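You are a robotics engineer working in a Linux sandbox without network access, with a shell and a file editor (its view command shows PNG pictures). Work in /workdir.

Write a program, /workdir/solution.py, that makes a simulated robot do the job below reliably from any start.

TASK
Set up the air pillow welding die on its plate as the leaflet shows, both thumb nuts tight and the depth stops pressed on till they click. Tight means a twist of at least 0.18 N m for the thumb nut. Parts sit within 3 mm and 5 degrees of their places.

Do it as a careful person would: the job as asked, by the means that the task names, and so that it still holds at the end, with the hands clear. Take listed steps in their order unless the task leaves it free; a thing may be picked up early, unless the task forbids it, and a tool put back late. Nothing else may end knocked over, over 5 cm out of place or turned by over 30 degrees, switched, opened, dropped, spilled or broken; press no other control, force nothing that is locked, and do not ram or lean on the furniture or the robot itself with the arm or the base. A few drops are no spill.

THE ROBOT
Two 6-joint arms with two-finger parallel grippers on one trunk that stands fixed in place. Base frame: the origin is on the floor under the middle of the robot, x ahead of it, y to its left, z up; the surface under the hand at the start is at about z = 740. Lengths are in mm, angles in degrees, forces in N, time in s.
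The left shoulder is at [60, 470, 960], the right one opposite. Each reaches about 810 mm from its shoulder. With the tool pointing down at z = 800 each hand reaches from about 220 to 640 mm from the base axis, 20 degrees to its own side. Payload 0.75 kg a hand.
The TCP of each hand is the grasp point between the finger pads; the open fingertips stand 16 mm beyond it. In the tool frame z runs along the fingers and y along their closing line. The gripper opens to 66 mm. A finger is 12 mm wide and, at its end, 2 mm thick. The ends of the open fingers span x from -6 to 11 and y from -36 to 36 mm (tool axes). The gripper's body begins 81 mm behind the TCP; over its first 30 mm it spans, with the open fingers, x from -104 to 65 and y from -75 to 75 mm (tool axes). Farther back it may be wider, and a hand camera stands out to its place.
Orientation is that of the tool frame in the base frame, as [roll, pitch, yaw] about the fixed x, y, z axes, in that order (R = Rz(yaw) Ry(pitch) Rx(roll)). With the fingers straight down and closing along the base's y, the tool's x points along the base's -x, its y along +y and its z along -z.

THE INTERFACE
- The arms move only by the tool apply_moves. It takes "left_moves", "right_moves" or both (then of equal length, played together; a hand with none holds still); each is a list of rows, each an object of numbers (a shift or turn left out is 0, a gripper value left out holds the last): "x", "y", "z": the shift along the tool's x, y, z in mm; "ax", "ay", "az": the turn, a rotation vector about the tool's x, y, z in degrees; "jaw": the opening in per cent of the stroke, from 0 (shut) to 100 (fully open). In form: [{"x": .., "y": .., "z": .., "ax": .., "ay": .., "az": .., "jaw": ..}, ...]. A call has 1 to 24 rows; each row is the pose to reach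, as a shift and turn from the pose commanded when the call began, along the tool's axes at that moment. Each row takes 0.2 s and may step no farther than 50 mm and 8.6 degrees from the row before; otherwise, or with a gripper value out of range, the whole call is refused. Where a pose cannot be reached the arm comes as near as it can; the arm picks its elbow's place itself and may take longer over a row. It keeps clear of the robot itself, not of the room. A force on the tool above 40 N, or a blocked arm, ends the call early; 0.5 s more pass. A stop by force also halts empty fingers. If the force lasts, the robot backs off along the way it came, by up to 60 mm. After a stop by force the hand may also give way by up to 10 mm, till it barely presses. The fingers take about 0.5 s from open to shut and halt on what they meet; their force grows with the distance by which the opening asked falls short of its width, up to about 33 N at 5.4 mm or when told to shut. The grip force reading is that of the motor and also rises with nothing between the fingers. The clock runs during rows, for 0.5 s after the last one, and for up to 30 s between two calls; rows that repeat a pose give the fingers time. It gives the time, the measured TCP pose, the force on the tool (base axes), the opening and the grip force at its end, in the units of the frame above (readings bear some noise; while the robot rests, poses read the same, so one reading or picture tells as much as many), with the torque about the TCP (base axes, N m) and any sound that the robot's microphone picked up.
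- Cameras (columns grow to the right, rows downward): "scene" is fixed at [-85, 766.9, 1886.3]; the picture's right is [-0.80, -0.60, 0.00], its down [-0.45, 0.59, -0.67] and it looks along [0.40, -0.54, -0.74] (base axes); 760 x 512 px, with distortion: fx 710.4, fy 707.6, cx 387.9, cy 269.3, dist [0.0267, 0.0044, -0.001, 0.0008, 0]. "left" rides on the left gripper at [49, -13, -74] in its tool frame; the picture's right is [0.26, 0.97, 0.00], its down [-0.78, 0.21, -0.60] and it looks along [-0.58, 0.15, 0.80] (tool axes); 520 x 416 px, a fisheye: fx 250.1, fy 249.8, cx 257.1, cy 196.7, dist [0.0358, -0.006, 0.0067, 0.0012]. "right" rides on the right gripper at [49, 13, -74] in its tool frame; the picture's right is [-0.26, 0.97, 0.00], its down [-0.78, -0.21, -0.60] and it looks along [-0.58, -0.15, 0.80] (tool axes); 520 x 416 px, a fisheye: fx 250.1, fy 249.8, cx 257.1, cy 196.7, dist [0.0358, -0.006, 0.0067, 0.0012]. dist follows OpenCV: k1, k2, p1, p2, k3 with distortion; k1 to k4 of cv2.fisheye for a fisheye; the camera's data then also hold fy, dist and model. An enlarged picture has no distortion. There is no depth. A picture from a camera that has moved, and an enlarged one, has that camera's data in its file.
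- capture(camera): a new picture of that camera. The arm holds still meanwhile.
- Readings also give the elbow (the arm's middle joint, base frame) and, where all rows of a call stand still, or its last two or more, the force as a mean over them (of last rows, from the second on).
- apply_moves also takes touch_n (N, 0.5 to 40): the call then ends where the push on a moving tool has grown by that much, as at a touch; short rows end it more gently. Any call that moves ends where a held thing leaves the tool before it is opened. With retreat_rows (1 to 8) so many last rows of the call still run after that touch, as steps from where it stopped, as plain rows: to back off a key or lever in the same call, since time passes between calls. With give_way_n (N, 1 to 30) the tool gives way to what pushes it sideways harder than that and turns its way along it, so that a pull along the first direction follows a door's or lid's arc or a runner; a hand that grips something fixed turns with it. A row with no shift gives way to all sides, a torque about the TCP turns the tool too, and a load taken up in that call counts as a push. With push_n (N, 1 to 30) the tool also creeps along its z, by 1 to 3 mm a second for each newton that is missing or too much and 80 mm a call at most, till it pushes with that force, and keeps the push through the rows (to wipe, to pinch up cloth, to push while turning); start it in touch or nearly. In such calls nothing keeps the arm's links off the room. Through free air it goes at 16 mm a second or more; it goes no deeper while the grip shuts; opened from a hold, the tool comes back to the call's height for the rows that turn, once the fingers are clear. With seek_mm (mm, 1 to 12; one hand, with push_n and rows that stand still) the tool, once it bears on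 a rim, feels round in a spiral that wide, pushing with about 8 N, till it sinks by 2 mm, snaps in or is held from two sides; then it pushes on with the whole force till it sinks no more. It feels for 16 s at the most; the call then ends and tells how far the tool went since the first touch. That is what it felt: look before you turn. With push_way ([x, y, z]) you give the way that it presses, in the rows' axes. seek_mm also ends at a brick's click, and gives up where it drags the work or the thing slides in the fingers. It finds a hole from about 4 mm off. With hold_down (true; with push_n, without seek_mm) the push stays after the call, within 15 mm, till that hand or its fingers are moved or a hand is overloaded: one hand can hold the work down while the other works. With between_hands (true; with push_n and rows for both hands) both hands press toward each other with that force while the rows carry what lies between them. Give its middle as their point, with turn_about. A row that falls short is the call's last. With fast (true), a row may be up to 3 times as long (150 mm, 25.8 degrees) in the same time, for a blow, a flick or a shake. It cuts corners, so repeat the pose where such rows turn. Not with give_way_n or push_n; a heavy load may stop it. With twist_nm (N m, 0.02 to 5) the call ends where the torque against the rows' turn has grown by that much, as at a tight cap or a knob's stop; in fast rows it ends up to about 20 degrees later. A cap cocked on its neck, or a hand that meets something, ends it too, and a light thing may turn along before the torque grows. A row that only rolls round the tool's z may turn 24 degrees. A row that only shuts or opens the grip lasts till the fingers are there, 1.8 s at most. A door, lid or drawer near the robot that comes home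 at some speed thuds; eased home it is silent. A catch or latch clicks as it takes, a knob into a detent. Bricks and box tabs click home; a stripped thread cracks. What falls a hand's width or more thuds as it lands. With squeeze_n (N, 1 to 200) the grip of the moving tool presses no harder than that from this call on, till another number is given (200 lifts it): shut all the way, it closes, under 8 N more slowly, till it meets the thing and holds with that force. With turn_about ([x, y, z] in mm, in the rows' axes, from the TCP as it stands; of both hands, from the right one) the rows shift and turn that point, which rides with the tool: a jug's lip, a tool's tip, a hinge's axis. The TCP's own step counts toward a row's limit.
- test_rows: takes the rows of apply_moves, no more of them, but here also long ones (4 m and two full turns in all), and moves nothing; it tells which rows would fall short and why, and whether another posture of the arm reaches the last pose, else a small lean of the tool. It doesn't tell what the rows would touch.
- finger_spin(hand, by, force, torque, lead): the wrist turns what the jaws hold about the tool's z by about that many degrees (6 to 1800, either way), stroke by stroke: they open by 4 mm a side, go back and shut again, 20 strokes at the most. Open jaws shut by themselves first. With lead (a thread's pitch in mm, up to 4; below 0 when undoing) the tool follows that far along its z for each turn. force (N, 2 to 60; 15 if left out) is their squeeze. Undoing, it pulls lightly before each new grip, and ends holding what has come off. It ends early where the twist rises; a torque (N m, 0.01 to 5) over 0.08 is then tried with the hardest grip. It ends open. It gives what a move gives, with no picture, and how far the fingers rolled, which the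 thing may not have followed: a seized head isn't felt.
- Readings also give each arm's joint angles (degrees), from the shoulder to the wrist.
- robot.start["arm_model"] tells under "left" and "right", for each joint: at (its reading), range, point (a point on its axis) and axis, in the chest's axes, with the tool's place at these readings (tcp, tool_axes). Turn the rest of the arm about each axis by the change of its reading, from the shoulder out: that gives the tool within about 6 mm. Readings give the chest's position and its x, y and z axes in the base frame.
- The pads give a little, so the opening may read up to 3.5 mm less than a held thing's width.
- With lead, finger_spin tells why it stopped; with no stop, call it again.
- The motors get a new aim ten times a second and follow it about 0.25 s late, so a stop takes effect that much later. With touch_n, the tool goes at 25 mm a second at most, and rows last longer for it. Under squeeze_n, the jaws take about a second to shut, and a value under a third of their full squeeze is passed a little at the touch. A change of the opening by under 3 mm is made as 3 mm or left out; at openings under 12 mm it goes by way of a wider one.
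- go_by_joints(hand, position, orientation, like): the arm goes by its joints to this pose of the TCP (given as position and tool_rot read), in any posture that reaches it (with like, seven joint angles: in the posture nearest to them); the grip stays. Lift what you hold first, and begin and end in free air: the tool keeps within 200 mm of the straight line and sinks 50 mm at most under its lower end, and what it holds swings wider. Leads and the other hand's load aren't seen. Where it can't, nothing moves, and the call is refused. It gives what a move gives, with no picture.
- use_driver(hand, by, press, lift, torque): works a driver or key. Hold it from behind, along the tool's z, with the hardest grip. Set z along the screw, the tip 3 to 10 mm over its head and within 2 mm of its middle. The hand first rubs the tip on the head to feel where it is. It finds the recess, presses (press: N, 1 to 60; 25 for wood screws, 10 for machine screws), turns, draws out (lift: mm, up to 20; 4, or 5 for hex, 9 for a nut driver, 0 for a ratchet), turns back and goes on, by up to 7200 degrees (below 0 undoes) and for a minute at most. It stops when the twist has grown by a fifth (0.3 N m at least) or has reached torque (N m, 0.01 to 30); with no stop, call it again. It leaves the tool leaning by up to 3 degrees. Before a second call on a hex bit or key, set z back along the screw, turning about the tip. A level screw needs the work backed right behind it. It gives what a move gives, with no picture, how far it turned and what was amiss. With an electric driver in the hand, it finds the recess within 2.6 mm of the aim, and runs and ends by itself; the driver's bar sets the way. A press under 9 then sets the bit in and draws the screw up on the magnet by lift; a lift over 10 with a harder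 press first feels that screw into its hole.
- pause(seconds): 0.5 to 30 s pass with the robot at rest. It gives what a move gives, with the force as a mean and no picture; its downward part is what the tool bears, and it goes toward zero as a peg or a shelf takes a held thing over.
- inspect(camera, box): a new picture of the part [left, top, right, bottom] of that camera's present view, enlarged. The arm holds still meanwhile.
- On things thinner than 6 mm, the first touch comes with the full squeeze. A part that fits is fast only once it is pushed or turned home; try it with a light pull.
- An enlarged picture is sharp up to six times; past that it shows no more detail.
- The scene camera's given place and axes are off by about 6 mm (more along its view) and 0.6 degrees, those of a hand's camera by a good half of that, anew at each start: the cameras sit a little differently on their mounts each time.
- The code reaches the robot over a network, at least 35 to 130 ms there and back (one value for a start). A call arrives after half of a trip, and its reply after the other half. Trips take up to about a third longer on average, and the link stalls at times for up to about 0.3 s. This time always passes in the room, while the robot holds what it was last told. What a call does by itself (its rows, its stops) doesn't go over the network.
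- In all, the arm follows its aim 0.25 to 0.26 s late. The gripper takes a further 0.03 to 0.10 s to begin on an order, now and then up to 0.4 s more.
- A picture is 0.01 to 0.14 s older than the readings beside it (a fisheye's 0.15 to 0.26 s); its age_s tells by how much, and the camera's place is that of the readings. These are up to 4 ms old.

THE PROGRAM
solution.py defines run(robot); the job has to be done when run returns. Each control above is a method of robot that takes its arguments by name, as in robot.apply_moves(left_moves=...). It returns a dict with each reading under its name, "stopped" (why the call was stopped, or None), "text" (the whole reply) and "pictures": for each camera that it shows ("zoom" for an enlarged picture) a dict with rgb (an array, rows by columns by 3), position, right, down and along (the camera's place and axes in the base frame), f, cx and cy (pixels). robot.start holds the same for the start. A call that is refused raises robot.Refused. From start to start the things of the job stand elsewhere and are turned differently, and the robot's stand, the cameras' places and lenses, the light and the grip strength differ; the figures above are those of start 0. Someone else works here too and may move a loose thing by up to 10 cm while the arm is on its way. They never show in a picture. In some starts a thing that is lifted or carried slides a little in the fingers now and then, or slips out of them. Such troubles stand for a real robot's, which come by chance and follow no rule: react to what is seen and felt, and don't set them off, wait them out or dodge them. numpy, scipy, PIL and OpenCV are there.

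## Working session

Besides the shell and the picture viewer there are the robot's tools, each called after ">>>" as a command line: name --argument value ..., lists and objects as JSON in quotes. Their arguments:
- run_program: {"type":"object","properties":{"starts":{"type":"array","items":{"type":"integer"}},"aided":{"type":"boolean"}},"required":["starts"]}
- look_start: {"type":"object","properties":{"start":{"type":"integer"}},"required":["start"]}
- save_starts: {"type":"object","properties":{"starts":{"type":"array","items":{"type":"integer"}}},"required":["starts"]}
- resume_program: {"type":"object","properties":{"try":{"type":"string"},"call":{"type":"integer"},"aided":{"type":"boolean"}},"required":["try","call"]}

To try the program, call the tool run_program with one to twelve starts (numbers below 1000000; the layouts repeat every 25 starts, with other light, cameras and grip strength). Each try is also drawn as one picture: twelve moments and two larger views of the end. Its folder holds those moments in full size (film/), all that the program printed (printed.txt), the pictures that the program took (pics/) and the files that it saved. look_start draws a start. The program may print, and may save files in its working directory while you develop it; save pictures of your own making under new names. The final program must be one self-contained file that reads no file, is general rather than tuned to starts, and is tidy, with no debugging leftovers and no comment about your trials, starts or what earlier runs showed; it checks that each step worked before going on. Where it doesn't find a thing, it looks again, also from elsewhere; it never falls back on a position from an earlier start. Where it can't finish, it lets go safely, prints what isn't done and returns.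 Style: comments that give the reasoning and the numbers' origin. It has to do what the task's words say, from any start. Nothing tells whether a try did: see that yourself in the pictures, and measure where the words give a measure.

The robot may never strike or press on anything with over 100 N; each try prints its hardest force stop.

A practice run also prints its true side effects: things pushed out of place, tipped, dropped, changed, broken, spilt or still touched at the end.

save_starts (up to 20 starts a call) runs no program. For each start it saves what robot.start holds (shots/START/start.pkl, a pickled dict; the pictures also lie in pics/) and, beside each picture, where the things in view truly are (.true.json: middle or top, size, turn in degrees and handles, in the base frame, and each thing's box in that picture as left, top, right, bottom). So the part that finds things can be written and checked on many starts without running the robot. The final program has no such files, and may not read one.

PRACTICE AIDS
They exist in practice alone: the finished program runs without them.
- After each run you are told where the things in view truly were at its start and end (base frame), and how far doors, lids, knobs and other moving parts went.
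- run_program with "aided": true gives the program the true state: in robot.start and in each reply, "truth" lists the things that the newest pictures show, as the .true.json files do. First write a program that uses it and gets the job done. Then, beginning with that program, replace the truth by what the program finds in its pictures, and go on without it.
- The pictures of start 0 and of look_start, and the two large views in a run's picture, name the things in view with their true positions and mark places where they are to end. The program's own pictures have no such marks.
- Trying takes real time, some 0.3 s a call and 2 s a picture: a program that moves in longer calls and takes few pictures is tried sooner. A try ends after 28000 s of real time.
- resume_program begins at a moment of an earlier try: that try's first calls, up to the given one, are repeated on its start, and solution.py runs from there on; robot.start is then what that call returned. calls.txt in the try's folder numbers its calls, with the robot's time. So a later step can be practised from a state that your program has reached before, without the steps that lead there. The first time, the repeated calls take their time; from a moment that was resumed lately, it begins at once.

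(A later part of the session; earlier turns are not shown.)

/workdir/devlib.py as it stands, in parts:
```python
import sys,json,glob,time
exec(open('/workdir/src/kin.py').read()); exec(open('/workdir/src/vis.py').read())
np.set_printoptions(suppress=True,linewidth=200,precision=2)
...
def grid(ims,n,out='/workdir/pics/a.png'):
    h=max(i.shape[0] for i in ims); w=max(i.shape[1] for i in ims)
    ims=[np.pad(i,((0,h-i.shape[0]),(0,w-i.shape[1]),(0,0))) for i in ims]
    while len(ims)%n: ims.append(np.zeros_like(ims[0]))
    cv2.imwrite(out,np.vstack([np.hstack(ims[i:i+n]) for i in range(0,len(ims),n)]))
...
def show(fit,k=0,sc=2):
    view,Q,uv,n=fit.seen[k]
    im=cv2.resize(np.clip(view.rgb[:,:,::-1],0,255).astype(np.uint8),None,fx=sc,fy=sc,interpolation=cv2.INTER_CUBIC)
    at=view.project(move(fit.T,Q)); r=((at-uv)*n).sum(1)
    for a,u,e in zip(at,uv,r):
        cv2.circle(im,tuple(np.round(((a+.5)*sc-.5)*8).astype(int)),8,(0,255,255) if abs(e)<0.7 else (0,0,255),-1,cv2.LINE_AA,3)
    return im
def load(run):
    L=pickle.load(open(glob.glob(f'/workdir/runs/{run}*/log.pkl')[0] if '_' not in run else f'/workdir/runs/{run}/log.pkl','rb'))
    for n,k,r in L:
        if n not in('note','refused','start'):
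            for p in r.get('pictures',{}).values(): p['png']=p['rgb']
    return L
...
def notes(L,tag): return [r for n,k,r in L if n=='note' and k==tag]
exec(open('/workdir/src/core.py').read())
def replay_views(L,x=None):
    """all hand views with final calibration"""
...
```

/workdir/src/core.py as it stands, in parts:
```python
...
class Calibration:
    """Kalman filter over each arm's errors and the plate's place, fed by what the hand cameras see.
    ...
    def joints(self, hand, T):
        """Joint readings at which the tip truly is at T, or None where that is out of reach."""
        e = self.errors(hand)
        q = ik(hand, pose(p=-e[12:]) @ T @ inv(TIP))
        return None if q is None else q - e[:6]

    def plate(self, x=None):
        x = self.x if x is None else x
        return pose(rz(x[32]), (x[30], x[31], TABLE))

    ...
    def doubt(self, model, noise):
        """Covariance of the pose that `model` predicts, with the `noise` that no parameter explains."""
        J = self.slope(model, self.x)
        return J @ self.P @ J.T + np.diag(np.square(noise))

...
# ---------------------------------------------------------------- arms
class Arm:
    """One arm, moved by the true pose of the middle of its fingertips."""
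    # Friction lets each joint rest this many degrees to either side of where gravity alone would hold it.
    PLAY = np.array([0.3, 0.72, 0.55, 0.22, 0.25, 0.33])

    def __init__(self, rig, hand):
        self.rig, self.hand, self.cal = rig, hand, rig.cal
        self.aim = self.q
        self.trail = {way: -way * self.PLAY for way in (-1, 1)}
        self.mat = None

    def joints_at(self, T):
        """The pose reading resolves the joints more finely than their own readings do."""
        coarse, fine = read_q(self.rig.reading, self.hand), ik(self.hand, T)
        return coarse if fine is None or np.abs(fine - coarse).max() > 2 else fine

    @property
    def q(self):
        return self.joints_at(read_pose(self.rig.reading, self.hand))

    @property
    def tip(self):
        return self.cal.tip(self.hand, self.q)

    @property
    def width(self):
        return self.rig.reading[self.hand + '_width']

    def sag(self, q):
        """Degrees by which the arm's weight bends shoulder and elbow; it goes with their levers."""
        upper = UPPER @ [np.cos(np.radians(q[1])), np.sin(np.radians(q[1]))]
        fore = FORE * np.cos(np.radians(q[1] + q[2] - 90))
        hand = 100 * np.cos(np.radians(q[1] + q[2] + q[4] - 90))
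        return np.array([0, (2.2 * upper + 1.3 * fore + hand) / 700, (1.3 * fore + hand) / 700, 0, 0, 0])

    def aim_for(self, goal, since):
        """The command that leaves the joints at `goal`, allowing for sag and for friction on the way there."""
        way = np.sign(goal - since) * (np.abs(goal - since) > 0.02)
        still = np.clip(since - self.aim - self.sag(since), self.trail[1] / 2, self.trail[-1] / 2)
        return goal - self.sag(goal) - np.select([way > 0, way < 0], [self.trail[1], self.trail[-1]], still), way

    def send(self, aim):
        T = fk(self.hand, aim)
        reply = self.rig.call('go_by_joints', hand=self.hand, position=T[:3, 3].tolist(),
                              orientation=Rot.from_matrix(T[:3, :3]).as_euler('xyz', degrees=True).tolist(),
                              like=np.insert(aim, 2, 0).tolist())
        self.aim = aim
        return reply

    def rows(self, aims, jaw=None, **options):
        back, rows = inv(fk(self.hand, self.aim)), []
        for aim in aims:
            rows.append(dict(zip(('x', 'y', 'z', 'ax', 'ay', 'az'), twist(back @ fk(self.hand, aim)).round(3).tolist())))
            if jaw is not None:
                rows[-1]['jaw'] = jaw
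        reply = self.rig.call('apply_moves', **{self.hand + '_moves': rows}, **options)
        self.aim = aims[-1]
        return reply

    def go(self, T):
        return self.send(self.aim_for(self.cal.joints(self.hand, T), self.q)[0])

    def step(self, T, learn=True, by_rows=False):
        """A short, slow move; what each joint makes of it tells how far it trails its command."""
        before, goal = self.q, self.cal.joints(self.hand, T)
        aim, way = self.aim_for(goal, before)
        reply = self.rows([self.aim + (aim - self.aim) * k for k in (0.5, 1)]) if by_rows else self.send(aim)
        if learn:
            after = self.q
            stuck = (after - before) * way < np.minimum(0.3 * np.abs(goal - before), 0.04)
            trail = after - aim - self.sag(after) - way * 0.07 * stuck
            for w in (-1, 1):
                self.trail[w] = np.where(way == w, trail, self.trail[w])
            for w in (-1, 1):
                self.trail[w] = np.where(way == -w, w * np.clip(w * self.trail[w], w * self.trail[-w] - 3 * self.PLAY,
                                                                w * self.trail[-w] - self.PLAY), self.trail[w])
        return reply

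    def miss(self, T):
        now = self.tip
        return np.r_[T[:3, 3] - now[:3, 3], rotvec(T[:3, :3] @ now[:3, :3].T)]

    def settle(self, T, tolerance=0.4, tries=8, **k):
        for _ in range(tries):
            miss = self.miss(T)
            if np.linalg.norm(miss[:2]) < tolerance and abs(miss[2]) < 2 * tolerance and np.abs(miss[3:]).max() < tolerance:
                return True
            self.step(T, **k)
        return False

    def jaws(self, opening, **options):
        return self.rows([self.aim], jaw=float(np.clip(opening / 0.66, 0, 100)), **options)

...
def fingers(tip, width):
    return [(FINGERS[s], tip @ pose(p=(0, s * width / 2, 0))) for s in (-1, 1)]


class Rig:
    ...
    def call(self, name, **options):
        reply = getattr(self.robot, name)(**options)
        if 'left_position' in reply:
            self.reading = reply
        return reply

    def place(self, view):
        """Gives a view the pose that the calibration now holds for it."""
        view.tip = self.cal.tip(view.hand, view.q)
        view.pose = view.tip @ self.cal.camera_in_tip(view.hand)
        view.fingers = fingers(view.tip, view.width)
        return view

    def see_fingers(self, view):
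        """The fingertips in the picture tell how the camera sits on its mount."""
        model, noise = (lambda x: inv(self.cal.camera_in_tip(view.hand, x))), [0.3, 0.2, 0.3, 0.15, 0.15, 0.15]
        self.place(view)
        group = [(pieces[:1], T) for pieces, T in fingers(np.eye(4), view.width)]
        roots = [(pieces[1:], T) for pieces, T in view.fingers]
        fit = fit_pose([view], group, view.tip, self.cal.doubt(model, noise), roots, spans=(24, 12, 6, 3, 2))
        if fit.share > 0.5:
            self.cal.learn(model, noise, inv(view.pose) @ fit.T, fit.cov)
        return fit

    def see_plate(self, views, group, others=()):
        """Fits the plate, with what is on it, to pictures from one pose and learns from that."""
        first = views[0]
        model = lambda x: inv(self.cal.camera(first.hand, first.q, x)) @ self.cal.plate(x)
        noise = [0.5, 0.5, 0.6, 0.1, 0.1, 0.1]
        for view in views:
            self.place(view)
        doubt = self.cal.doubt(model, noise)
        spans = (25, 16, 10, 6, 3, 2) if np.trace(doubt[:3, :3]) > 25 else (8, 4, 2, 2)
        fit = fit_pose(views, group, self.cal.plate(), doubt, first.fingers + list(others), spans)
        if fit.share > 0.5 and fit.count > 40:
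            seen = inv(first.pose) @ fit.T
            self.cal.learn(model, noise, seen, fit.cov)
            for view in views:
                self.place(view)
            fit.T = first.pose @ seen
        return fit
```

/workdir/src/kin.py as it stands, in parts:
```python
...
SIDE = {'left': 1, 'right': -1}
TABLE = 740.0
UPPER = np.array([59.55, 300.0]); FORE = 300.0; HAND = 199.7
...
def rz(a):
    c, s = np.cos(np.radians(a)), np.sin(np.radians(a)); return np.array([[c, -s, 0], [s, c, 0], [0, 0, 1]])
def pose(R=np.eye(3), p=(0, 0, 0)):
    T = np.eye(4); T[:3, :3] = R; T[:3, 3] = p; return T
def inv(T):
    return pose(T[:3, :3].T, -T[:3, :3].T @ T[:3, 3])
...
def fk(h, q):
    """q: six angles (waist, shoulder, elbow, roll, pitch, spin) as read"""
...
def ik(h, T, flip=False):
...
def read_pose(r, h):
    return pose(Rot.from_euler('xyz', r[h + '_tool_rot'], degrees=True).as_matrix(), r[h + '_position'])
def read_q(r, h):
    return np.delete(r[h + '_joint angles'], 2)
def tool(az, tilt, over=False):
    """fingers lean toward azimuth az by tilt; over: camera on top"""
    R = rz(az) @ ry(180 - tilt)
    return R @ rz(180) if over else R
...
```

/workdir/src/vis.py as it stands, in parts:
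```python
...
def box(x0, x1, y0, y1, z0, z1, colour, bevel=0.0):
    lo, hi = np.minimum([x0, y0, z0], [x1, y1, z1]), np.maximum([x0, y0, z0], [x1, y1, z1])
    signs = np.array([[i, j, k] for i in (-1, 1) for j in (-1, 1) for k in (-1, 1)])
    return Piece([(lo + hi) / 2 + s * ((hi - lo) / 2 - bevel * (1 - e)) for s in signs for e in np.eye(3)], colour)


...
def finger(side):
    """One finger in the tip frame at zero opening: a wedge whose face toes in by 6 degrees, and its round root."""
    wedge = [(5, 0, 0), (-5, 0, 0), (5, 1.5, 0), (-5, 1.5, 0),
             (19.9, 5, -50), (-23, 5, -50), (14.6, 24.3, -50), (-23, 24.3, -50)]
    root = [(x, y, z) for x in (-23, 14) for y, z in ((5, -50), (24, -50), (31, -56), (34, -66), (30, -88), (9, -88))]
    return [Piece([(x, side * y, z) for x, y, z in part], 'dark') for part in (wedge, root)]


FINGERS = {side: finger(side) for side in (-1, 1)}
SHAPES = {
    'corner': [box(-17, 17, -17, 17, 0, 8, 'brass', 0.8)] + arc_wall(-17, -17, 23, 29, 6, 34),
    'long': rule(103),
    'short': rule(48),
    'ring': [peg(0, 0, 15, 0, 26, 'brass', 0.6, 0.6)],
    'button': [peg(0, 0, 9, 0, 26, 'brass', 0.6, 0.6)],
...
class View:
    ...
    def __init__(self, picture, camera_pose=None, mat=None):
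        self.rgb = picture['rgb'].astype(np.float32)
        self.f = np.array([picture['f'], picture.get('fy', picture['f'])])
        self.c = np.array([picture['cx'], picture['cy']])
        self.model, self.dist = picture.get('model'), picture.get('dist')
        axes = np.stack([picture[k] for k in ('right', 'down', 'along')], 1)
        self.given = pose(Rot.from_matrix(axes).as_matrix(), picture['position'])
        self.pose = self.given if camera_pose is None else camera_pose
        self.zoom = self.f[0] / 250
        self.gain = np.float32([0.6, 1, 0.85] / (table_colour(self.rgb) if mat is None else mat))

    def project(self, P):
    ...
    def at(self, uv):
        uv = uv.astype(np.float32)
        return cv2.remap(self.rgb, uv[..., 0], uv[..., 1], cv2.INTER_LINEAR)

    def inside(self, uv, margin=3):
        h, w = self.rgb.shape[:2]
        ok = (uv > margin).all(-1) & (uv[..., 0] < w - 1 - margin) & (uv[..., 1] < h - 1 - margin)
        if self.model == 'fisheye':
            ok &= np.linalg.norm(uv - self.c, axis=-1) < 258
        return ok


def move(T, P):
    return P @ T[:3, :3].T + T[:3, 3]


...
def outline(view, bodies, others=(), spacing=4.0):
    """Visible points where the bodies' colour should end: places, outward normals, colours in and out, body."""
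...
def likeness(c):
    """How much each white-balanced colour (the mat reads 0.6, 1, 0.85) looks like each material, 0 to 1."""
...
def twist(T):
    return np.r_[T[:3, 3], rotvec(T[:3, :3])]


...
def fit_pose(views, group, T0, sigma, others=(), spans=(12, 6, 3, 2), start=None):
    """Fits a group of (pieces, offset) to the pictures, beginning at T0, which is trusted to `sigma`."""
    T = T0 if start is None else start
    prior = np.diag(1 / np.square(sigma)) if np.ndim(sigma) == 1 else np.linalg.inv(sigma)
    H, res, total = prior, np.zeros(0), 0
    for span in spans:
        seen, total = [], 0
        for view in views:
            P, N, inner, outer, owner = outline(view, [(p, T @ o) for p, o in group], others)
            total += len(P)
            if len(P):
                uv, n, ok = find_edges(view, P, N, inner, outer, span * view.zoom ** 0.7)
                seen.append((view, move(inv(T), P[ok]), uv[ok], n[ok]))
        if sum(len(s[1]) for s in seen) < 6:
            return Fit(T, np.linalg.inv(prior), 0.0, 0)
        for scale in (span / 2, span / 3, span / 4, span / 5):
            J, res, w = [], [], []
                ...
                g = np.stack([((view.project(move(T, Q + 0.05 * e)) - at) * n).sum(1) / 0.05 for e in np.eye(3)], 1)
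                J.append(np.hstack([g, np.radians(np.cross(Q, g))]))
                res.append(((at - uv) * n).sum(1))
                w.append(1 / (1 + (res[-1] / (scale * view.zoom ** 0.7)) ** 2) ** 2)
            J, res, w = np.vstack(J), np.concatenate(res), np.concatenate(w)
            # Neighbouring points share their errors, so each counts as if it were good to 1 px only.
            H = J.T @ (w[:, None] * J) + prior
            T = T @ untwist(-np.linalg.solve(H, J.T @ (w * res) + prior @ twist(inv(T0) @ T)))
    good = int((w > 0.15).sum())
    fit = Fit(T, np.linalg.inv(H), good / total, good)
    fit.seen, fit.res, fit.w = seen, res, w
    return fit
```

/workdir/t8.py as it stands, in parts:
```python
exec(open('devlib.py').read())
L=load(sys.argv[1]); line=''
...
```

View /workdir/pics/a.png

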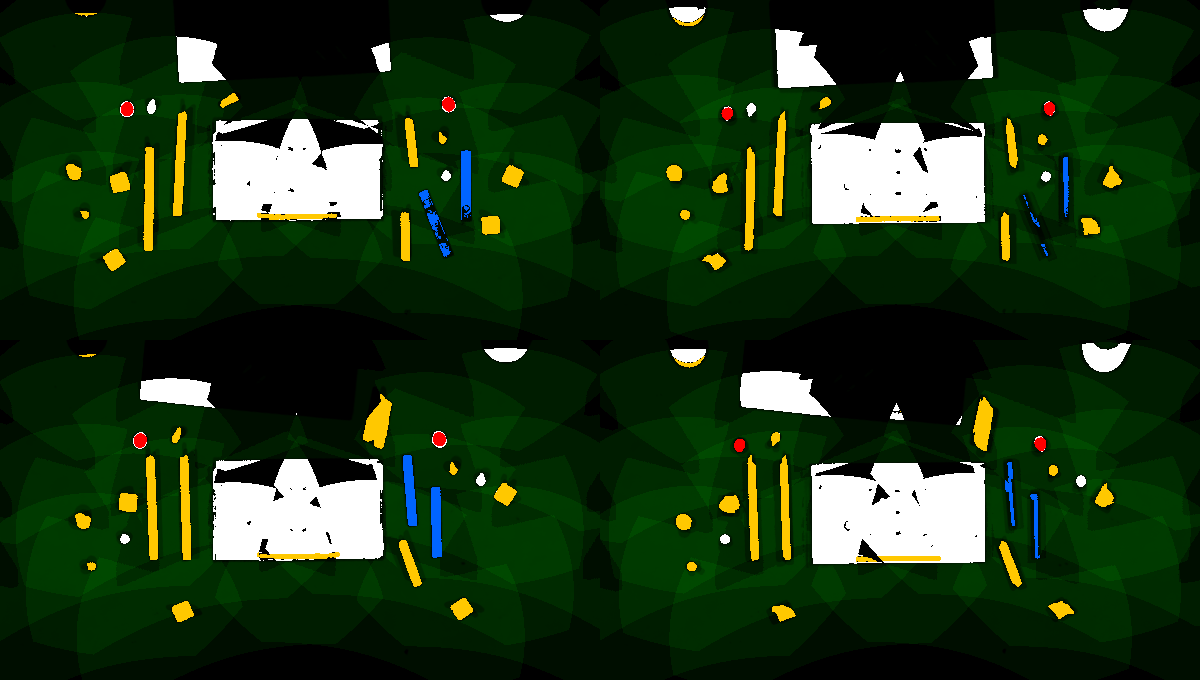

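```bash
cd /workdir; cat > src/job1.py <<'E'


# ---------------------------------------------------------------- finding things
CELL = 2.0
ON_TABLE = [8, 8, 0.7, 0.3, 0.3, 12]


def clear_of_fingers(view):
    mask = np.ones(view.rgb.shape[:2], np.uint8)
    for pieces, T in view.fingers:
        for p in pieces:
            a, b = p.points[p.edges[:, 0]], p.points[p.edges[:, 1]]
            uv = view.project(move(T, np.vstack([a + (b - a) * k for k in np.linspace(0, 1, 6)])))
            cv2.fillConvexPoly(mask, cv2.convexHull(uv.astype(np.int32)), 0)
    return cv2.erode(mask, np.ones((7, 7)))


def votes(views, P):
    """For each material, in how many views each of the points P shows it."""
    total = {}
    for view in views:
        uv = view.project(P).astype(np.float32)
        sample = lambda image: cv2.remap(image.astype(np.float32), uv[..., 0], uv[..., 1], cv2.INTER_LINEAR)
        weight = view.inside(uv) * sample(clear_of_fingers(view)) * (np.linalg.norm(P - view.pose[:3, 3], axis=-1) < 480)
        like = likeness(view.rgb * view.gain)
        like['green'] *= view.rgb[..., 1] * view.gain[1] > 0.45  # the robot's black parts mirror the mat dimly
        for name, image in like.items():
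            total[name] = total.get(name, 0) + weight * sample(image)
    return total


def best_views(views, point, count=3):
    """The views that show a point nearest and clear of the fingers."""
    def worth(view):
        uv = view.project(point + np.array([[0, 0, 0], [12, 0, 0], [-12, 0, 0], [0, 12, 0], [0, -12, 0], [0, 0, 20]]))
        uv = uv[view.inside(uv, 8)].astype(int)
        return clear_of_fingers(view)[uv[:, 1], uv[:, 0]].sum() / np.linalg.norm(point - view.pose[:3, 3])
    return sorted(views, key=worth, reverse=True)[:count]


def guesses(colour, centre, length, angle):
    """Kinds and poses that could make a blob of that colour and length."""
    for kind, pieces in SHAPES.items():
        size = np.ptp(np.vstack([p.points for p in pieces]), axis=0)
        if kind != 'plate' and pieces[0].colour == colour and 0.6 * size[0] - 6 < length < 1.3 * size[0] + 25:
            for turn in range(0, 360, 45) if kind == 'corner' else (0,):
                yield kind, pose(rz(angle + turn), centre)


def identify(views, colour, cells, others):
    """The kind and pose that fit a blob best, or None."""
    (x, y), (a, b), angle = cv2.minAreaRect(cells.astype(np.float32))
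    centre = np.array([x, y, TABLE])
    near = best_views(views, centre + [0, 0, 8])
    fits = [(fit_pose(near, [(SHAPES[kind], np.eye(4))], T, ON_TABLE, others, (10, 5, 3, 2)), kind)
            for kind, T in guesses(colour, centre, max(a, b), angle + 90 * (b > a))]
    fits = [(fit, kind) for fit, kind in fits if fit.count > 15]
    return max(fits, key=lambda f: f[0].share) if fits else None
E
python - <<'E'
s=open('/workdir/src/vis.py').read()
s=s.replace("outline(view, [(p, T @ o) for p, o in group], others)","outline(view, [(p, T @ o) for p, o in group], view.fingers + list(others))")
s=s.replace("        self.zoom = self.f[0] / 250\n","        self.zoom, self.fingers = self.f[0] / 250, []\n")
open('/workdir/src/vis.py','w').write(s)
s=open('/workdir/src/core.py').read()
s=s.replace("""        roots = [(pieces[1:], T) for pieces, T in view.fingers]
        fit = fit_pose([view], group, view.tip, self.cal.doubt(model, noise), roots, spans=(24, 12, 6, 3, 2))""","""        view.fingers = [(pieces[1:], T) for pieces, T in view.fingers]
        fit = fit_pose([view], group, view.tip, self.cal.doubt(model, noise), spans=(24, 12, 6, 3, 2))""")
s=s.replace("first.fingers + list(others), spans)","others, spans)")
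open('/workdir/src/core.py','w').write(s)
E
cat > t10.py <<'E'
exec(open('devlib.py').read()); exec(open('src/job1.py').read())
ims=[]; col={}
for run in ('009_start1','009_start2'):
    L=load(run); rig,V=replay_views(L,notes(L,'survey')[-1]['x'])
    V=[v for v in V if v.zoom<1.1]; V=V[1:11]+V[12:22]
    X,Y=np.meshgrid(np.arange(220,820,2.),np.arange(-600,600,2.),indexing='ij')
    t=time.time(); P=np.stack([X,Y,0*X+TABLE+4],-1); vt=votes(V,P); print(time.time()-t)
    loc=move(inv(rig.cal.plate()),P); off=(np.abs(loc[...,0])>104)|(np.abs(loc[...,1])>176)
    for c in ('brass','blue','red','pale'):
        m=(vt[c]>1.2)&(vt['green']<0.25*vt[c])&(vt[c]>=np.max([vt[k] for k in('brass','blue','red')],0))&off
        m=cv2.morphologyEx(m.astype(np.uint8),cv2.MORPH_CLOSE,np.ones((3,3))); m=cv2.morphologyEx(m,cv2.MORPH_OPEN,np.ones((3,3)))
        n,lab=cv2.connectedComponents(m)
        for i in range(1,n):
            cells=P[lab==i][:,:2]
            if len(cells)<15: continue
            r=identify(V,c,cells,[(SHAPES['plate'],rig.cal.plate())])
            if r is None: print(c,cells.mean(0),len(cells),None); continue
            f,kind=r; print(kind,f.T[:3,3],'%.0f'%twist(f.T)[5],'%.2f %d'%(f.share,f.count),'mad %.2f'%np.median(np.abs(f.res)))
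            for v,Q,uv,nn in f.seen[:1]:
                cc=v.project(f.T[:3,3]+[0,0,12]).astype(int); im=show(f,0,3); cc=np.clip(cc*3,110,np.array(im.shape[1::-1])-110); ims.append(im[cc[1]-110:cc[1]+110,cc[0]-110:cc[0]+110])
    print(time.time()-t)
grid(ims[:42],7)
E
python t10.py | pr -2 -t -w 140 -l 200
```

```text
1.235018253326416						      7.970863580703735
corner [379.03 372.53 739.9 ] -58 0.55 58 mad 0.32		      1.4078083038330078
short [ 424.51 -209.97	739.71] -179 0.33 53 mad 0.68		      corner [356.74 236.6  739.25] -68 0.41 42 mad 0.60
long [500.67 303.17 739.32] 179 0.52 149 mad 0.48		      corner [ 361.21 -322.2   740.01] -56 0.50 50 mad 0.50
corner [ 448.02 -379.89	 739.96] -86 0.46 44 mad 0.56		      short [ 451.03 -219.77  739.67] 20 0.61 102 mad 0.38
button [469.14 430.27 739.86] 94 0.70 31 mad 0.21		      button [444.52 417.54 739.89] 92 0.47 20 mad 0.47
long [567.55 241.19 739.49] 177 0.70 184 mad 0.35		      long [560.14 229.7  739.83] 2 0.54 157 mad 0.45
corner [532.84 361.23 739.73] 16 0.57 52 mad 0.38		      long [559.87 296.22 740.41] 2 0.68 212 mad 0.27
corner [ 545.79 -424.72	 739.8 ] 68 0.65 68 mad 0.35		      ring [534.04 433.37 739.77] 91 0.69 43 mad 0.37
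ring [552.32 451.57 739.7 ] -177 0.85 50 mad 0.19		      corner [573.63 344.75 739.89] -6 0.58 50 mad 0.34
short [ 612.97 -221.85	739.23] 6 0.56 75 mad 0.37		      corner [ 589.3  -409.35  740.08] 60 0.79 72 mad 0.30
button [ 619.06 -283.6	 739.78] -179 0.73 36 mad 0.24		      button [ 637.61 -305.46  739.65] 178 0.80 39 mad 0.19
button [692.87 151.96 739.46] 47 0.72 36 mad 0.29		      short [ 729.64 -164.95  739.09] 168 0.77 104 mad 0.16
brass [781.08 -94.13] 301 None					      button [702.05 250.48 739.64] 176 0.80 40 mad 0.19
brass [792.14 -45.93] 29 None					      short [779.33 -26.93 740.07] 85 0.15 17 mad 0.16
brass [803.92  47.28] 256 None					      brass [783. -77.] 24 None
blue [ 400.56 -285.86] 71 None					      brass [794.64  16.73] 22 None
blue [ 458.92 -266.95] 156 None					      brass [813.9  119.34] 97 None
bar [ 528.3  -330.65  739.63] -179 0.44 72 mad 0.58		      bar [ 534.17 -271.35  738.55] 1 0.81 143 mad 0.16
blue [ 502.35 -248.95] 130 None					      bar [ 600.7  -218.3   739.35] 5 0.79 139 mad 0.21
nut [677.78 347.   739.91] -180 0.67 34 mad 0.27		      nut [696.13 321.01 739.97] -176 0.82 47 mad 0.26
nut [ 688.29 -296.44  740.06] -179 0.80 39 mad 0.25		      nut [ 698.59 -277.92  739.78] 179 0.75 39 mad 0.30
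stop [ 546.13 -290.73  739.8 ] 179 0.87 40 mad 0.32		      stop [500.7  351.11 739.86] 152 0.79 33 mad 0.23
pale [660. 129.] 30 None					      stop [ 617.34 -360.86  739.96] -180 0.98 42 mad 0.12
pale [ 662. -101.] 42 None					      pale [787.38  85.45] 6359 None
stop [681.36 298.64 739.82] -179 0.98 50 mad 0.15		      8.888739585876465
pale [781.49  45.6 ] 7710 None
```

View /workdir/pics/a.png

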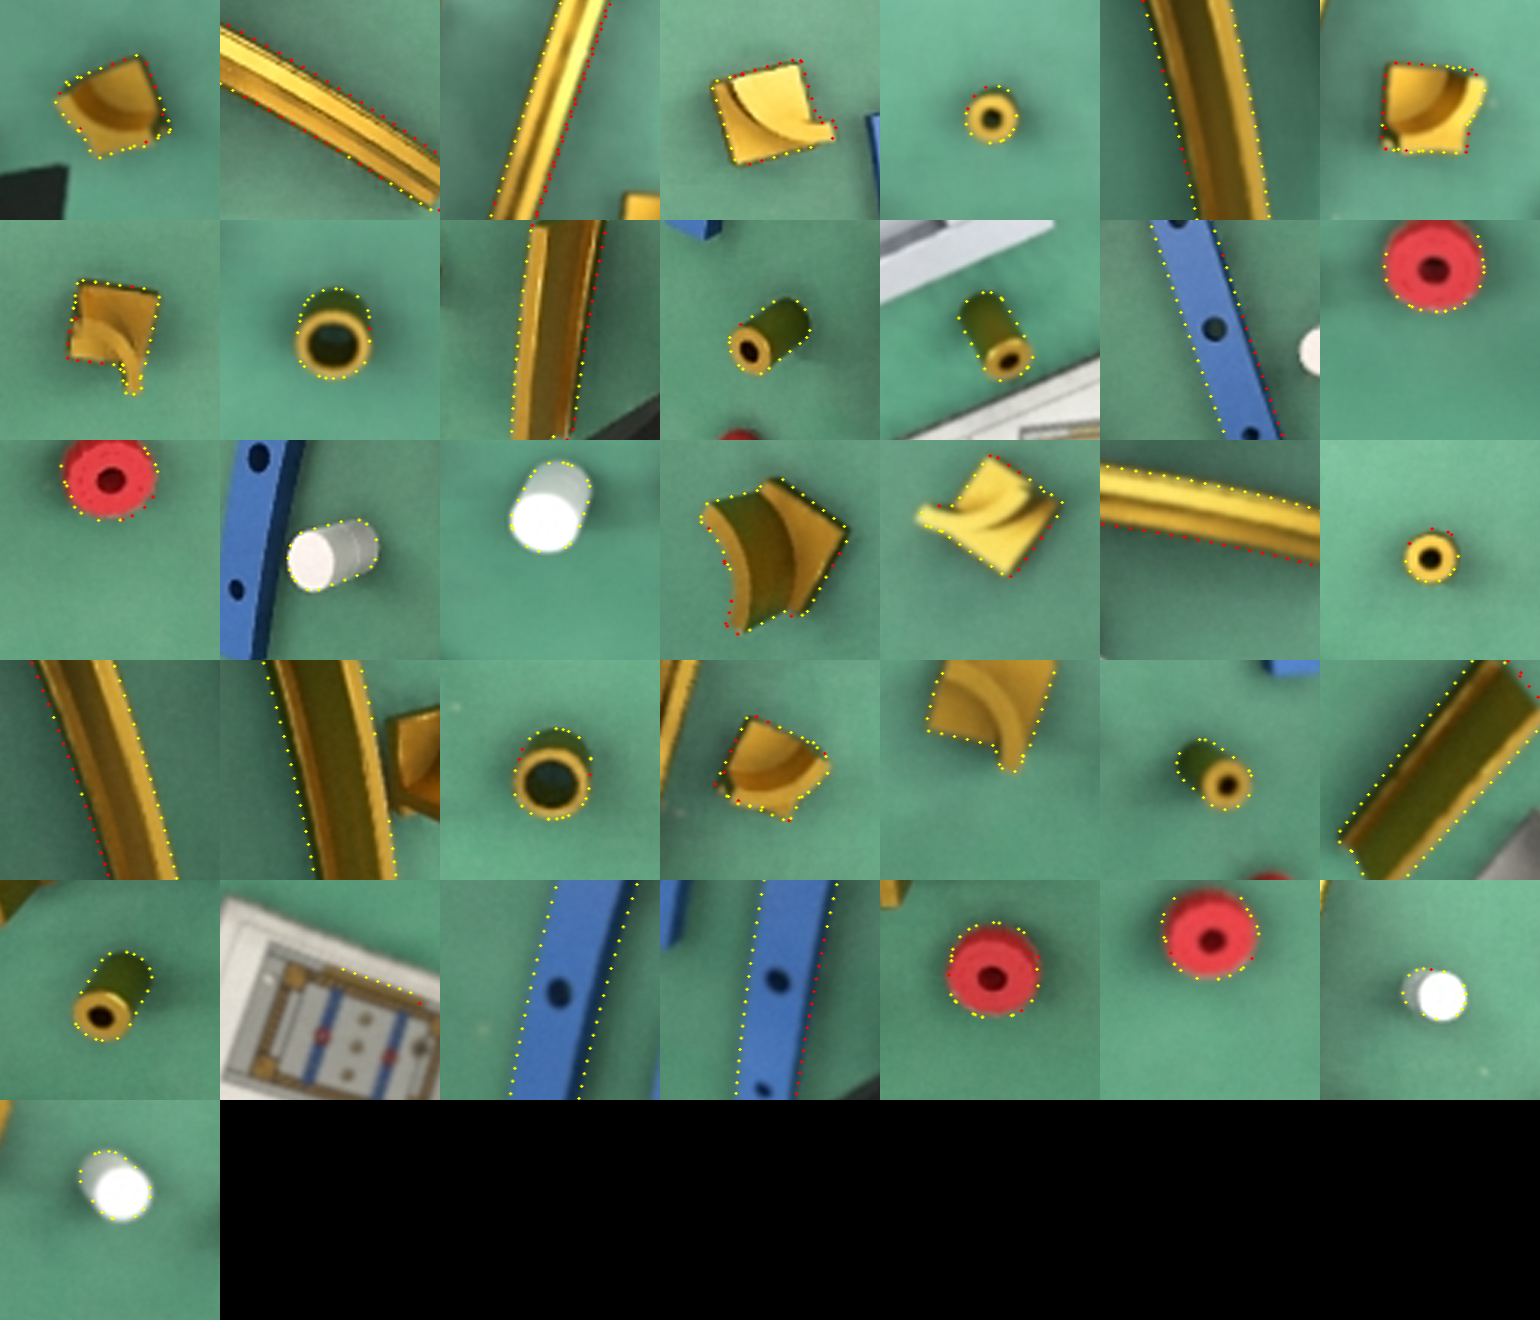

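```bash
cd /workdir; python - <<'E'
s=open('/workdir/src/vis.py').read()
s=s.replace("    good = int((w > 0.15).sum())\n","    good = int((np.abs(res) < 1.2).sum())\n")
s=s.replace("    fit.seen, fit.res, fit.w = seen, res, w\n","    fit.seen, fit.res, fit.w = seen, res, w  # dev\n")
s=s.replace("FINGERS = {side: finger(side) for side in (-1, 1)}\n","""FINGERS = {side: finger(side) for side in (-1, 1)}
# The rest of the hand in the tip frame: the fingers' rail, the camera in use, and the block opposite to it.
HAND_BODY = [box(-24, 18, -75, 75, -118, -90, 'dark'), box(32, 60, -26, 26, -110, -86, 'dark'),
             box(-124, -20, -27, 27, -152, -106, 'dark'), box(-30, 30, -40, 40, -230, -116, 'dark')]
""")
open('/workdir/src/vis.py','w').write(s)

s=open('/workdir/src/core.py').read()
a=s.index("class Arm:"); b=s.index("    def jaws(self")
s=s[:a]+'''class Arm:
    """One arm, moved by the true pose of the middle of its fingertips."""
    # Friction lets each joint rest this many degrees to either side of where gravity alone would hold it:
    # PLAY after a long move, SLACK after a short one.
    PLAY = np.array([0.25, 0.72, 0.5, 0.15, 0.15, 0.3])
    SLACK = np.array([0.2, 0.65, 0.32, 0.09, 0.08, 0.22])

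    def __init__(self, rig, hand):
        self.rig, self.hand, self.cal = rig, hand, rig.cal
        self.aim = self.q
        self.mat = self.lens = None
        self.mass = 0.0

    def joints_at(self, T):
        """The pose reading resolves the joints more finely than their own readings do."""
        coarse, fine = read_q(self.rig.reading, self.hand), ik(self.hand, T)
        return coarse if fine is None or np.abs(fine - coarse).max() > 2 else fine

    @property
    def q(self):
        return self.joints_at(read_pose(self.rig.reading, self.hand))

    @property
    def tip(self):
        return self.cal.tip(self.hand, self.q)

    @property
    def width(self):
        return self.rig.reading[self.hand + '_width']

    def sag(self, q):
        """Degrees by which the arm's weight bends shoulder and elbow; it goes with their levers."""
        upper = UPPER @ [np.cos(np.radians(q[1])), np.sin(np.radians(q[1]))]
        fore = FORE * np.cos(np.radians(q[1] + q[2] - 90))
        hand = 100 * np.cos(np.radians(q[1] + q[2] + q[4] - 90))
        return np.array([0, (2.2 * upper + 1.3 * fore + hand) / 700, (1.3 * fore + hand) / 700, 0, 0, 0])

    def send(self, aim):
        T = fk(self.hand, aim)
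        reply = self.rig.call('go_by_joints', hand=self.hand, position=T[:3, 3].tolist(),
                              orientation=Rot.from_matrix(T[:3, :3]).as_euler('xyz', degrees=True).tolist(),
                              like=np.insert(aim, 2, 0).tolist())
        self.aim = aim
        return reply

    def rows(self, aims, jaw=None, **options):
        back, rows = inv(fk(self.hand, self.aim)), []
        for aim in aims:
            rows.append(dict(zip(('x', 'y', 'z', 'ax', 'ay', 'az'), twist(back @ fk(self.hand, aim)).round(3).tolist())))
            if jaw is not None:
                rows[-1]['jaw'] = jaw
        reply = self.rig.call('apply_moves', **{self.hand + '_moves': rows}, **options)
        self.aim = aims[-1]
        return reply

    def go(self, T):
        """Goes to T, aiming beyond it by what sag and friction will take away."""
        goal = self.cal.joints(self.hand, T)
        return self.send(goal - self.sag(goal) + self.PLAY * np.clip((goal - self.q) / 0.3, -1, 1))

    def step(self, T, gain=0.8):
        """A short move towards T: each joint's aim first takes up its slack, then adds most of what is missing."""
        q = self.q
        d = self.cal.joints(self.hand, T) - q
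        way = np.sign(d) * (np.abs(d) > 0.03)
        self.send(self.aim + way * np.maximum(self.SLACK + way * (q - self.aim - self.sag(q)), 0) + gain * d)
        return self.rig.call('pause', seconds=0.5)  # the joints are still coming to rest when a move returns

    def miss(self, T, points=np.zeros((1, 3))):
        """How far the worst of some points of the tip frame is from its place: sideways, and too high."""
        d = move(self.tip, points) - move(T, points)
        return np.linalg.norm(d[:, :2], axis=1).max(), d[:, 2].mean()

    def settle(self, T, sideways, height, points=np.zeros((1, 3)), tries=12):
        for _ in range(tries):
            off, high = self.miss(T, points)
            if off < sideways and abs(high) < height:
                return True
            self.step(T)
            sideways *= 1.04
        return False

'''+s[b:]
s=s.replace("        view.fingers = fingers(view.tip, view.width)\n","        view.fingers = fingers(view.tip, view.width)\n")
open('/workdir/src/core.py','w').write(s)
E
cat > src/job2.py <<'E'


# ---------------------------------------------------------------- planning
def cloud(pieces, step):
    """Points all over the pieces' surface."""
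    points = []
    for p in pieces:
        axes = [np.linspace(a, b, int((b - a) / step) + 2) for a, b in zip(p.points.min(0), p.points.max(0))]
        grid = np.stack(np.meshgrid(*axes), -1).reshape(-1, 3)
        depth = (grid @ p.planes[:, :3].T + p.planes[:, 3]).max(1)
        points += [grid[(depth < 0.01) & (depth > -step)], p.points]
        if len(p.edges) < 40:
            points += [np.linspace(a, b, int(np.linalg.norm(b - a) / step) + 2) for a, b in p.points[p.edges[:, :2]]]
    return np.vstack(points)


CLOUDS = {kind: cloud(pieces, 1.7) for kind, pieces in SHAPES.items()}
FINGER_CLOUD = {s: cloud(FINGERS[s][:1], 3.5) for s in (-1, 1)}
ROOT_CLOUD = {s: cloud(FINGERS[s][1:], 10) for s in (-1, 1)}
BODY_CLOUD = cloud(HAND_BODY, 14)


class Relief:
    """The height of all that stands on the table, also widened by some safety margins."""
    CORNER, SIZE = np.array([100.0, -700.0]), (450, 700)

    def __init__(self, bodies, clutter=None):
        top = np.full(self.SIZE, TABLE, np.float32) if clutter is None else clutter.copy()
        for kind, T in bodies:
            P = move(T, CLOUDS[kind])
            np.maximum.at(top, self.cells(P), P[:, 2].astype(np.float32))
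        self.top = {r: cv2.dilate(top, cv2.getStructuringElement(cv2.MORPH_ELLIPSE, (r + 1, r + 1))) for r in (2, 6, 12, 24)}

    @classmethod
    def cells(cls, P):
        return tuple(np.clip(np.rint((P[..., :2] - cls.CORNER) / CELL).astype(int), 0, np.array(cls.SIZE) - 1).T)

    @classmethod
    def grid(cls):
        return np.stack(np.meshgrid(*map(np.arange, cls.SIZE), indexing='ij'), -1) * CELL + cls.CORNER

    def gap(self, P, margin):
        return (P[:, 2] - self.top[margin][self.cells(P)]).min()


def hand_points(width):
    shift = {s: np.array([0, s * width / 2, 0]) for s in (-1, 1)}
    return (np.vstack([FINGER_CLOUD[s] + shift[s] for s in shift]),
            np.vstack([ROOT_CLOUD[s] + shift[s] for s in shift] + [BODY_CLOUD]))


def lifted(T, height):
    return pose(p=(0, 0, height)) @ T


class Hold:
    """A way to hold a part: the tip's pose in the part's frame, the width there and the opening to come with."""
    def __init__(self, point, azimuth, tilt, width, extra=0.0):
        self.T, self.tilt, self.width, self.extra = pose(tool(azimuth, tilt), point), tilt, width, extra
        self.points = {spare: hand_points(width + spare) for spare in (7, 14)}


TILTS = (0, 8, -8, 16, -16, 24, -24, 32, -32, 38, 44, 50)
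# The fingertips reach 12 mm down a part, or to 3 mm over the underside of a low one.
HOLDS = {
    'corner': [Hold((1.4, 1.4, 22), a, t, 6, abs(t) / 8) for a in (135, -45) for t in TILTS[:5]],
    'long': [Hold((0, 0, 22), 0, t, 6) for t in TILTS],
    'short': [Hold((0, 0, 22), 0, t, 6) for t in TILTS],
    'ring': [Hold((0, 0, 14), 0, t, 30) for t in TILTS],
    'button': [Hold((0, 0, 14), 0, t, 18) for t in TILTS],
    'stop': [Hold((0, 0, 12), 0, t, 18) for t in TILTS],
    'bar': [Hold((0, 0, 3 + abs(t) / 15), 0, t, 20) for t in TILTS],
    'nut': [Hold((-3.6, 0, 3), 0, 0, 26)] + [Hold((0, 0, 4 + abs(t) / 15), 0, t, 26) for t in TILTS[1:]],
    'plate': [Hold((-92, 0, 11.5), a, t, 16) for a in (90, -90) for t in TILTS[:7]],
}
TURNS = {kind: [pose(rz(a)) for a in range(0, 360, {'corner': 360, 'plate': 360, 'long': 180, 'short': 180, 'bar': 180}.get(kind, 15))]
         for kind in HOLDS}


class Place:
    """Where a part belongs in the plate's frame, and how high over its seat it can first touch anything."""
    def __init__(self, kind, x, y, z, yaw, entry):
        self.kind, self.T, self.entry, self.part = kind, pose(rz(yaw), (x, y, z)), entry, None


def leaflet():
    """The places in the leaflet's order."""
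    return ([Place('corner', 66 * i, 121 * j, 8, yaw, 8) for i, j, yaw in ((1, 1, 0), (-1, 1, 90), (-1, -1, 180), (1, -1, -90))]
            + [Place('long', x, 0, 8, 90, 34) for x in (75, -75)]
            + [Place('short', 0, y, 8, 0, 34) for y in (130, -130)]
            + [Place('ring', -26, 99, 16, 0, 10)]
            + [Place('button', x, 0, 16, 0, 12) for x in (0, 42, -42)]
            + [Place('bar', 0, y, 16, 0, 26) for y in (55, -55)]
            + [Place('nut', 0, y, 26, 0, 13) for y in (55, -55)]
            + [Place('stop', 50 * s, 156 * s, 16, 0, 12) for s in (1, -1)])


def strain(q):
    """How awkward a posture is: a straight elbow or wrist, or a joint near its end."""
    if q is None or q[2] < 32 or q[2] > 170 or not 10 < q[4] < 120 or q[1] > 66 or np.abs(q[[3, 5]]).max() > 165:
        return np.inf
    return max(0, 50 - q[2]) / 12 + max(0, 25 - q[4]) / 8 + max(0, abs(q[5]) - 145) / 10 + abs(q[3]) / 60


class Planner:
    """Rates ways for a hand to stand at a part, among the other things."""
    def __init__(self, cal, relief):
        self.cal, self.relief = cal, relief

    def rate(self, hand, kind, T, hold, spare):
        """The best of the part's like turns for this hold: its cost, and the part's pose in that turn."""
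        options = []
        for turn in TURNS[kind]:
            tip = T @ turn @ hold.T
            cost = strain(self.cal.joints(hand, tip))
            if cost < np.inf:
                options.append((cost + 1 - tip[2, 2] ** 2 * 1 + 4 * (1 - tip[2, 2] ** 2), T @ turn, tip))
        best = np.inf, None
        for cost, turned, tip in sorted(options, key=lambda o: o[0]):
            if cost >= best[0]:
                break
            tips, body = (move(tip, P) for P in hold.points[spare])
            if self.relief.gap(tips, 2) < 0.5 or self.relief.gap(body, 6) < 6:
                continue
            cost += 1.0 * (self.relief.gap(tips, 6) < 0.5) + 0.3 * (self.relief.gap(tips, 12) < 0.5)
            cost += 1.0 * (self.relief.gap(body, 12) < 14) + 0.1 * min(strain(self.cal.joints(hand, lifted(tip, 55))), np.inf)
            if cost < best[0]:
                best = cost, turned
        return best

    def ways(self, kind, T, spare, holds=None):
        """Cost and pose for each hand and hold that can work on a part at T."""
        rated = {(hand, hold): self.rate(hand, kind, T, hold, spare)
                 for hand, hold in holds or [(hand, hold) for hand in SIDE for hold in HOLDS[kind]]}
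        return {key: way for key, way in rated.items() if way[0] < np.inf}


class Carry:
    def __init__(self, cost, hand=None, hold=None, start=None, end=None):
        self.cost, self.hand, self.hold, self.start, self.end = cost, hand, hold, start, end


def best_carry(takes, puts):
    options = [Carry(takes[k][0] + puts[k][0] + k[1].extra, *k, takes[k][1], puts[k][1]) for k in takes if k in puts]
    return min(options, key=lambda c: c.cost, default=Carry(np.inf))
E
python - <<'E'
s=open('/workdir/src/job2.py').read()
s=s.replace("cost + 1 - tip[2, 2] ** 2 * 1 + 4 * (1 - tip[2, 2] ** 2)","cost + 6 * (1 - tip[2, 2] ** 2)").replace("0.1 * min(strain(self.cal.joints(hand, lifted(tip, 55))), np.inf)","0.1 * strain(self.cal.joints(hand, lifted(tip, 55)))")
open('/workdir/src/job2.py','w').write(s)
E
cat > t11.py <<'E'
exec(open('devlib.py').read()); t=time.time(); exec(open('src/job1.py').read()); exec(open('src/job2.py').read()); print(time.time()-t)
K={'corner rule':'corner','long rule':'long','short rule':'short','clamp bar':'bar','valve ring':'ring','quilting button':'button','thumb nut':'nut','depth stop':'stop'}
for s in range(20):
    st=pickle.load(open(f'shots/{s}/start.pkl','rb')); cal=Calibration(st); PT=pose(p=(360,0,740))
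    th={}
    for f in glob.glob(f'shots/{s}/pics/*.true.json'):
        for x in json.load(open(f))['things']:
            if x['name'] in K: th[tuple(x['centre'])]=(K[x['name']],pose(rz(x['yaw']+90*(x['name']=='clamp bar')),x['centre'][:2]+[740]))
    parts=list(th.values()); placed=[]; line=''; t=time.time()
    for pl in leaflet():
        best=(Carry(np.inf),None); takeable=False
        for i,(k,T) in enumerate(parts):
            if k!=pl.kind: continue
            P=Planner(cal,Relief([p for j,p in enumerate(parts) if j!=i]+placed+[('plate',PT)]))
            takes=P.ways(k,T,14); takeable|=bool(takes)
            if not takes: line+=' !NOTAKE(%s %s)'%(k,T[:2,3])
            c=best_carry(takes,P.ways(k,PT@pl.T,7,[(h,x) for h in SIDE for x in HOLDS[k][:1 if k=='nut' else 99]]))
            if c.cost<best[0].cost or best[1] is None: best=(c,i)
        c,i=best
        if i is not None: parts.pop(i); line+=' %s:%s'%(pl.kind[:2],'-' if c.hand is None else '%s%d/%.1f'%(c.hand[0],c.hold.tilt,c.cost))
        placed.append((pl.kind,PT@pl.T))
    print(s,line,'%.0fs'%(time.time()-t))
E
python t11.py
```

```text
0.11501908302307129
0  co:l0/0.0 co:l0/0.0 co:r0/0.0 co:r-16/4.9 lo:l-8/0.7 lo:l0/0.0 sh:- sh:r16/1.4 ri:l-8/0.6 bu:l0/0.0 bu:r16/1.0 bu:- ba:r-8/2.8 ba:r0/0.3 nu:- 2s
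1  co:l0/0.0 co:l0/0.0 co:r0/0.0 co:r0/0.0 lo:l-8/0.6 lo:l0/0.0 sh:- sh:r8/0.8 ri:l0/0.0 bu:l0/0.0 bu:r8/0.3 bu:l44/9.0 ba:r-8/2.8 ba:r0/0.3 nu:- 2s
2  co:l0/0.0 co:l0/0.0 co:r0/0.0 co:r0/0.0 lo:l-8/0.6 lo:l0/0.0 !NOTAKE(short [ 729. -171.]) sh:- !NOTAKE(short [ 729. -171.]) sh:- ri:l0/0.0 bu:l0/0.0 bu:r8/0.3 bu:l32/4.4 ba:r-8/2.8 ba:r8/0.7 nu:- 2s
3  co:l0/0.0 co:l0/0.0 co:r0/0.0 co:r0/0.0 lo:l-8/0.6 lo:l0/0.0 sh:- sh:r8/0.7 ri:l0/0.0 bu:l0/0.0 bu:r16/1.0 bu:l44/8.8 ba:r-8/2.8 ba:r0/0.3 nu:- 3s
4  co:l0/0.0 co:l0/0.0 co:r0/0.0 co:- lo:l-8/0.7 lo:l0/0.0 !NOTAKE(short [ 724. -210.]) sh:l32/4.7 !NOTAKE(short [ 724. -210.]) sh:- ri:l0/0.0 bu:l0/0.0 bu:r16/1.4 bu:l44/9.0 ba:r-8/2.8 ba:r0/0.3 nu:- 2s
5  co:l0/0.0 co:l0/0.0 co:r0/0.0 co:r0/0.0 lo:l-8/0.6 lo:l0/0.0 sh:- sh:r0/0.0 ri:l0/0.0 bu:l0/0.0 bu:r16/1.2 bu:l44/9.0 ba:r-8/2.8 ba:r0/0.3 nu:- 2s
6  co:l0/0.0 co:l0/0.0 co:r0/0.0 co:r0/0.0 lo:l-8/0.6 lo:l0/0.0 sh:- sh:r16/1.5 ri:l0/0.0 bu:r0/0.0 bu:l-8/0.4 bu:l16/1.2 ba:r-8/2.8 ba:r0/0.3 nu:- 2s
7  co:l0/0.0 co:l0/0.0 co:r0/0.0 co:r0/0.6 lo:l-8/0.7 lo:l0/0.0 sh:- sh:r8/0.9 ri:l0/0.0 bu:l0/0.0 bu:r16/1.0 bu:l16/1.7 ba:r-8/2.8 ba:r0/0.3 nu:- 2s
8  co:l0/0.0 co:l0/0.0 co:r0/0.0 co:r-16/5.1 lo:l-8/0.7 lo:l0/0.0 sh:- sh:r24/2.4 ri:l0/0.0 bu:l0/0.0 bu:r8/0.3 bu:l38/6.3 ba:r-8/2.8 ba:r0/0.3 nu:- 3s
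9  co:l0/0.0 co:l0/0.0 co:r0/0.0 co:r0/0.0 lo:l-8/0.6 lo:l0/0.0 sh:- sh:r24/2.4 ri:l0/0.0 bu:r0/0.0 bu:l8/0.3 bu:l32/4.6 ba:r-8/2.8 ba:r0/0.3 nu:l0/1.2 3s
10  co:l0/0.0 co:l0/0.0 co:r0/0.0 co:r0/0.0 lo:l-8/0.6 lo:l0/0.0 sh:- sh:r0/0.0 ri:l0/0.0 !NOTAKE(button [ 758. -252.]) bu:l0/0.0 !NOTAKE(button [ 758. -252.]) bu:l44/8.8 !NOTAKE(button [ 758. -252.]) bu:- ba:r-8/3.1 ba:r0/0.3 nu:- 3s
11  co:l0/0.0 co:l0/0.0 co:r0/0.0 co:r0/0.0 lo:l-8/0.7 lo:l0/0.0 sh:- sh:r24/2.4 ri:l0/0.0 !NOTAKE(button [748. 224.]) bu:l0/0.0 !NOTAKE(button [748. 224.]) bu:r8/0.3 !NOTAKE(button [748. 224.]) bu:- ba:r-8/2.8 ba:r0/0.3 nu:- 3s
12  co:l0/0.0 co:l0/0.5 co:r0/0.0 co:r0/0.0 lo:l-8/0.6 lo:l0/0.0 sh:- sh:r32/4.1 ri:l0/0.0 bu:l0/0.0 bu:r16/1.0 bu:l24/2.6 ba:r-8/2.8 ba:r0/0.3 nu:- 3s
13  co:l0/0.0 co:l0/0.0 co:r0/0.0 co:r0/0.0 lo:l-8/0.6 lo:l0/0.0 sh:- sh:r0/0.0 ri:l0/0.0 bu:l0/0.0 bu:l24/2.5 bu:r50/11.6 ba:r-8/2.8 ba:r0/0.3 nu:- 3s
14  co:l0/0.0 co:l0/0.0 co:r0/0.0 co:r0/0.0 lo:l-8/0.6 lo:l0/0.0 sh:- sh:r-32/4.7 ri:l0/0.0 bu:l0/0.0 bu:l38/5.7 bu:r44/7.9 ba:r-8/2.8 ba:r0/0.3 nu:- 3s
15  co:l0/0.0 co:l0/0.0 co:r0/0.0 co:r0/0.0 lo:l-8/0.6 lo:l0/0.0 sh:- sh:r8/1.0 ri:l0/0.0 bu:l0/0.0 bu:r8/0.3 bu:l16/1.3 ba:r-8/2.8 ba:r0/0.3 nu:- 3s
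16  co:l0/0.0 co:l0/0.0 co:r0/0.0 co:r0/0.0 lo:l-8/0.6 lo:l0/0.0 sh:- sh:r0/0.0 ri:l0/0.0 bu:l0/0.0 bu:r16/1.3 bu:l16/2.4 ba:r-8/2.8 ba:r0/0.3 nu:- 3s
17  co:l0/0.0 co:l0/0.0 co:r0/0.0 co:r0/0.0 lo:l-8/0.6 lo:l0/0.0 sh:- sh:r8/0.5 ri:l0/0.0 bu:l0/0.0 bu:l24/2.9 bu:r32/4.5 ba:r-8/2.8 ba:r0/0.3 nu:- 2s
18  co:l0/0.0 co:l0/0.0 co:r0/0.0 co:r0/0.0 lo:l-8/0.6 lo:l0/0.0 sh:- sh:r24/2.8 ri:l8/0.3 bu:r0/0.0 bu:l8/0.3 bu:l44/9.0 ba:r-8/2.8 ba:r0/0.3 nu:- 2s
19  co:l0/0.0 co:l0/0.0 co:r0/0.0 co:r0/0.0 lo:l-8/0.6 lo:l0/0.0 sh:- sh:r-24/3.5 ri:l0/0.0 bu:l0/0.0 bu:r16/1.1 bu:l38/5.8 ba:r-8/2.8 ba:r0/0.3 nu:l0/1.3 2s
```

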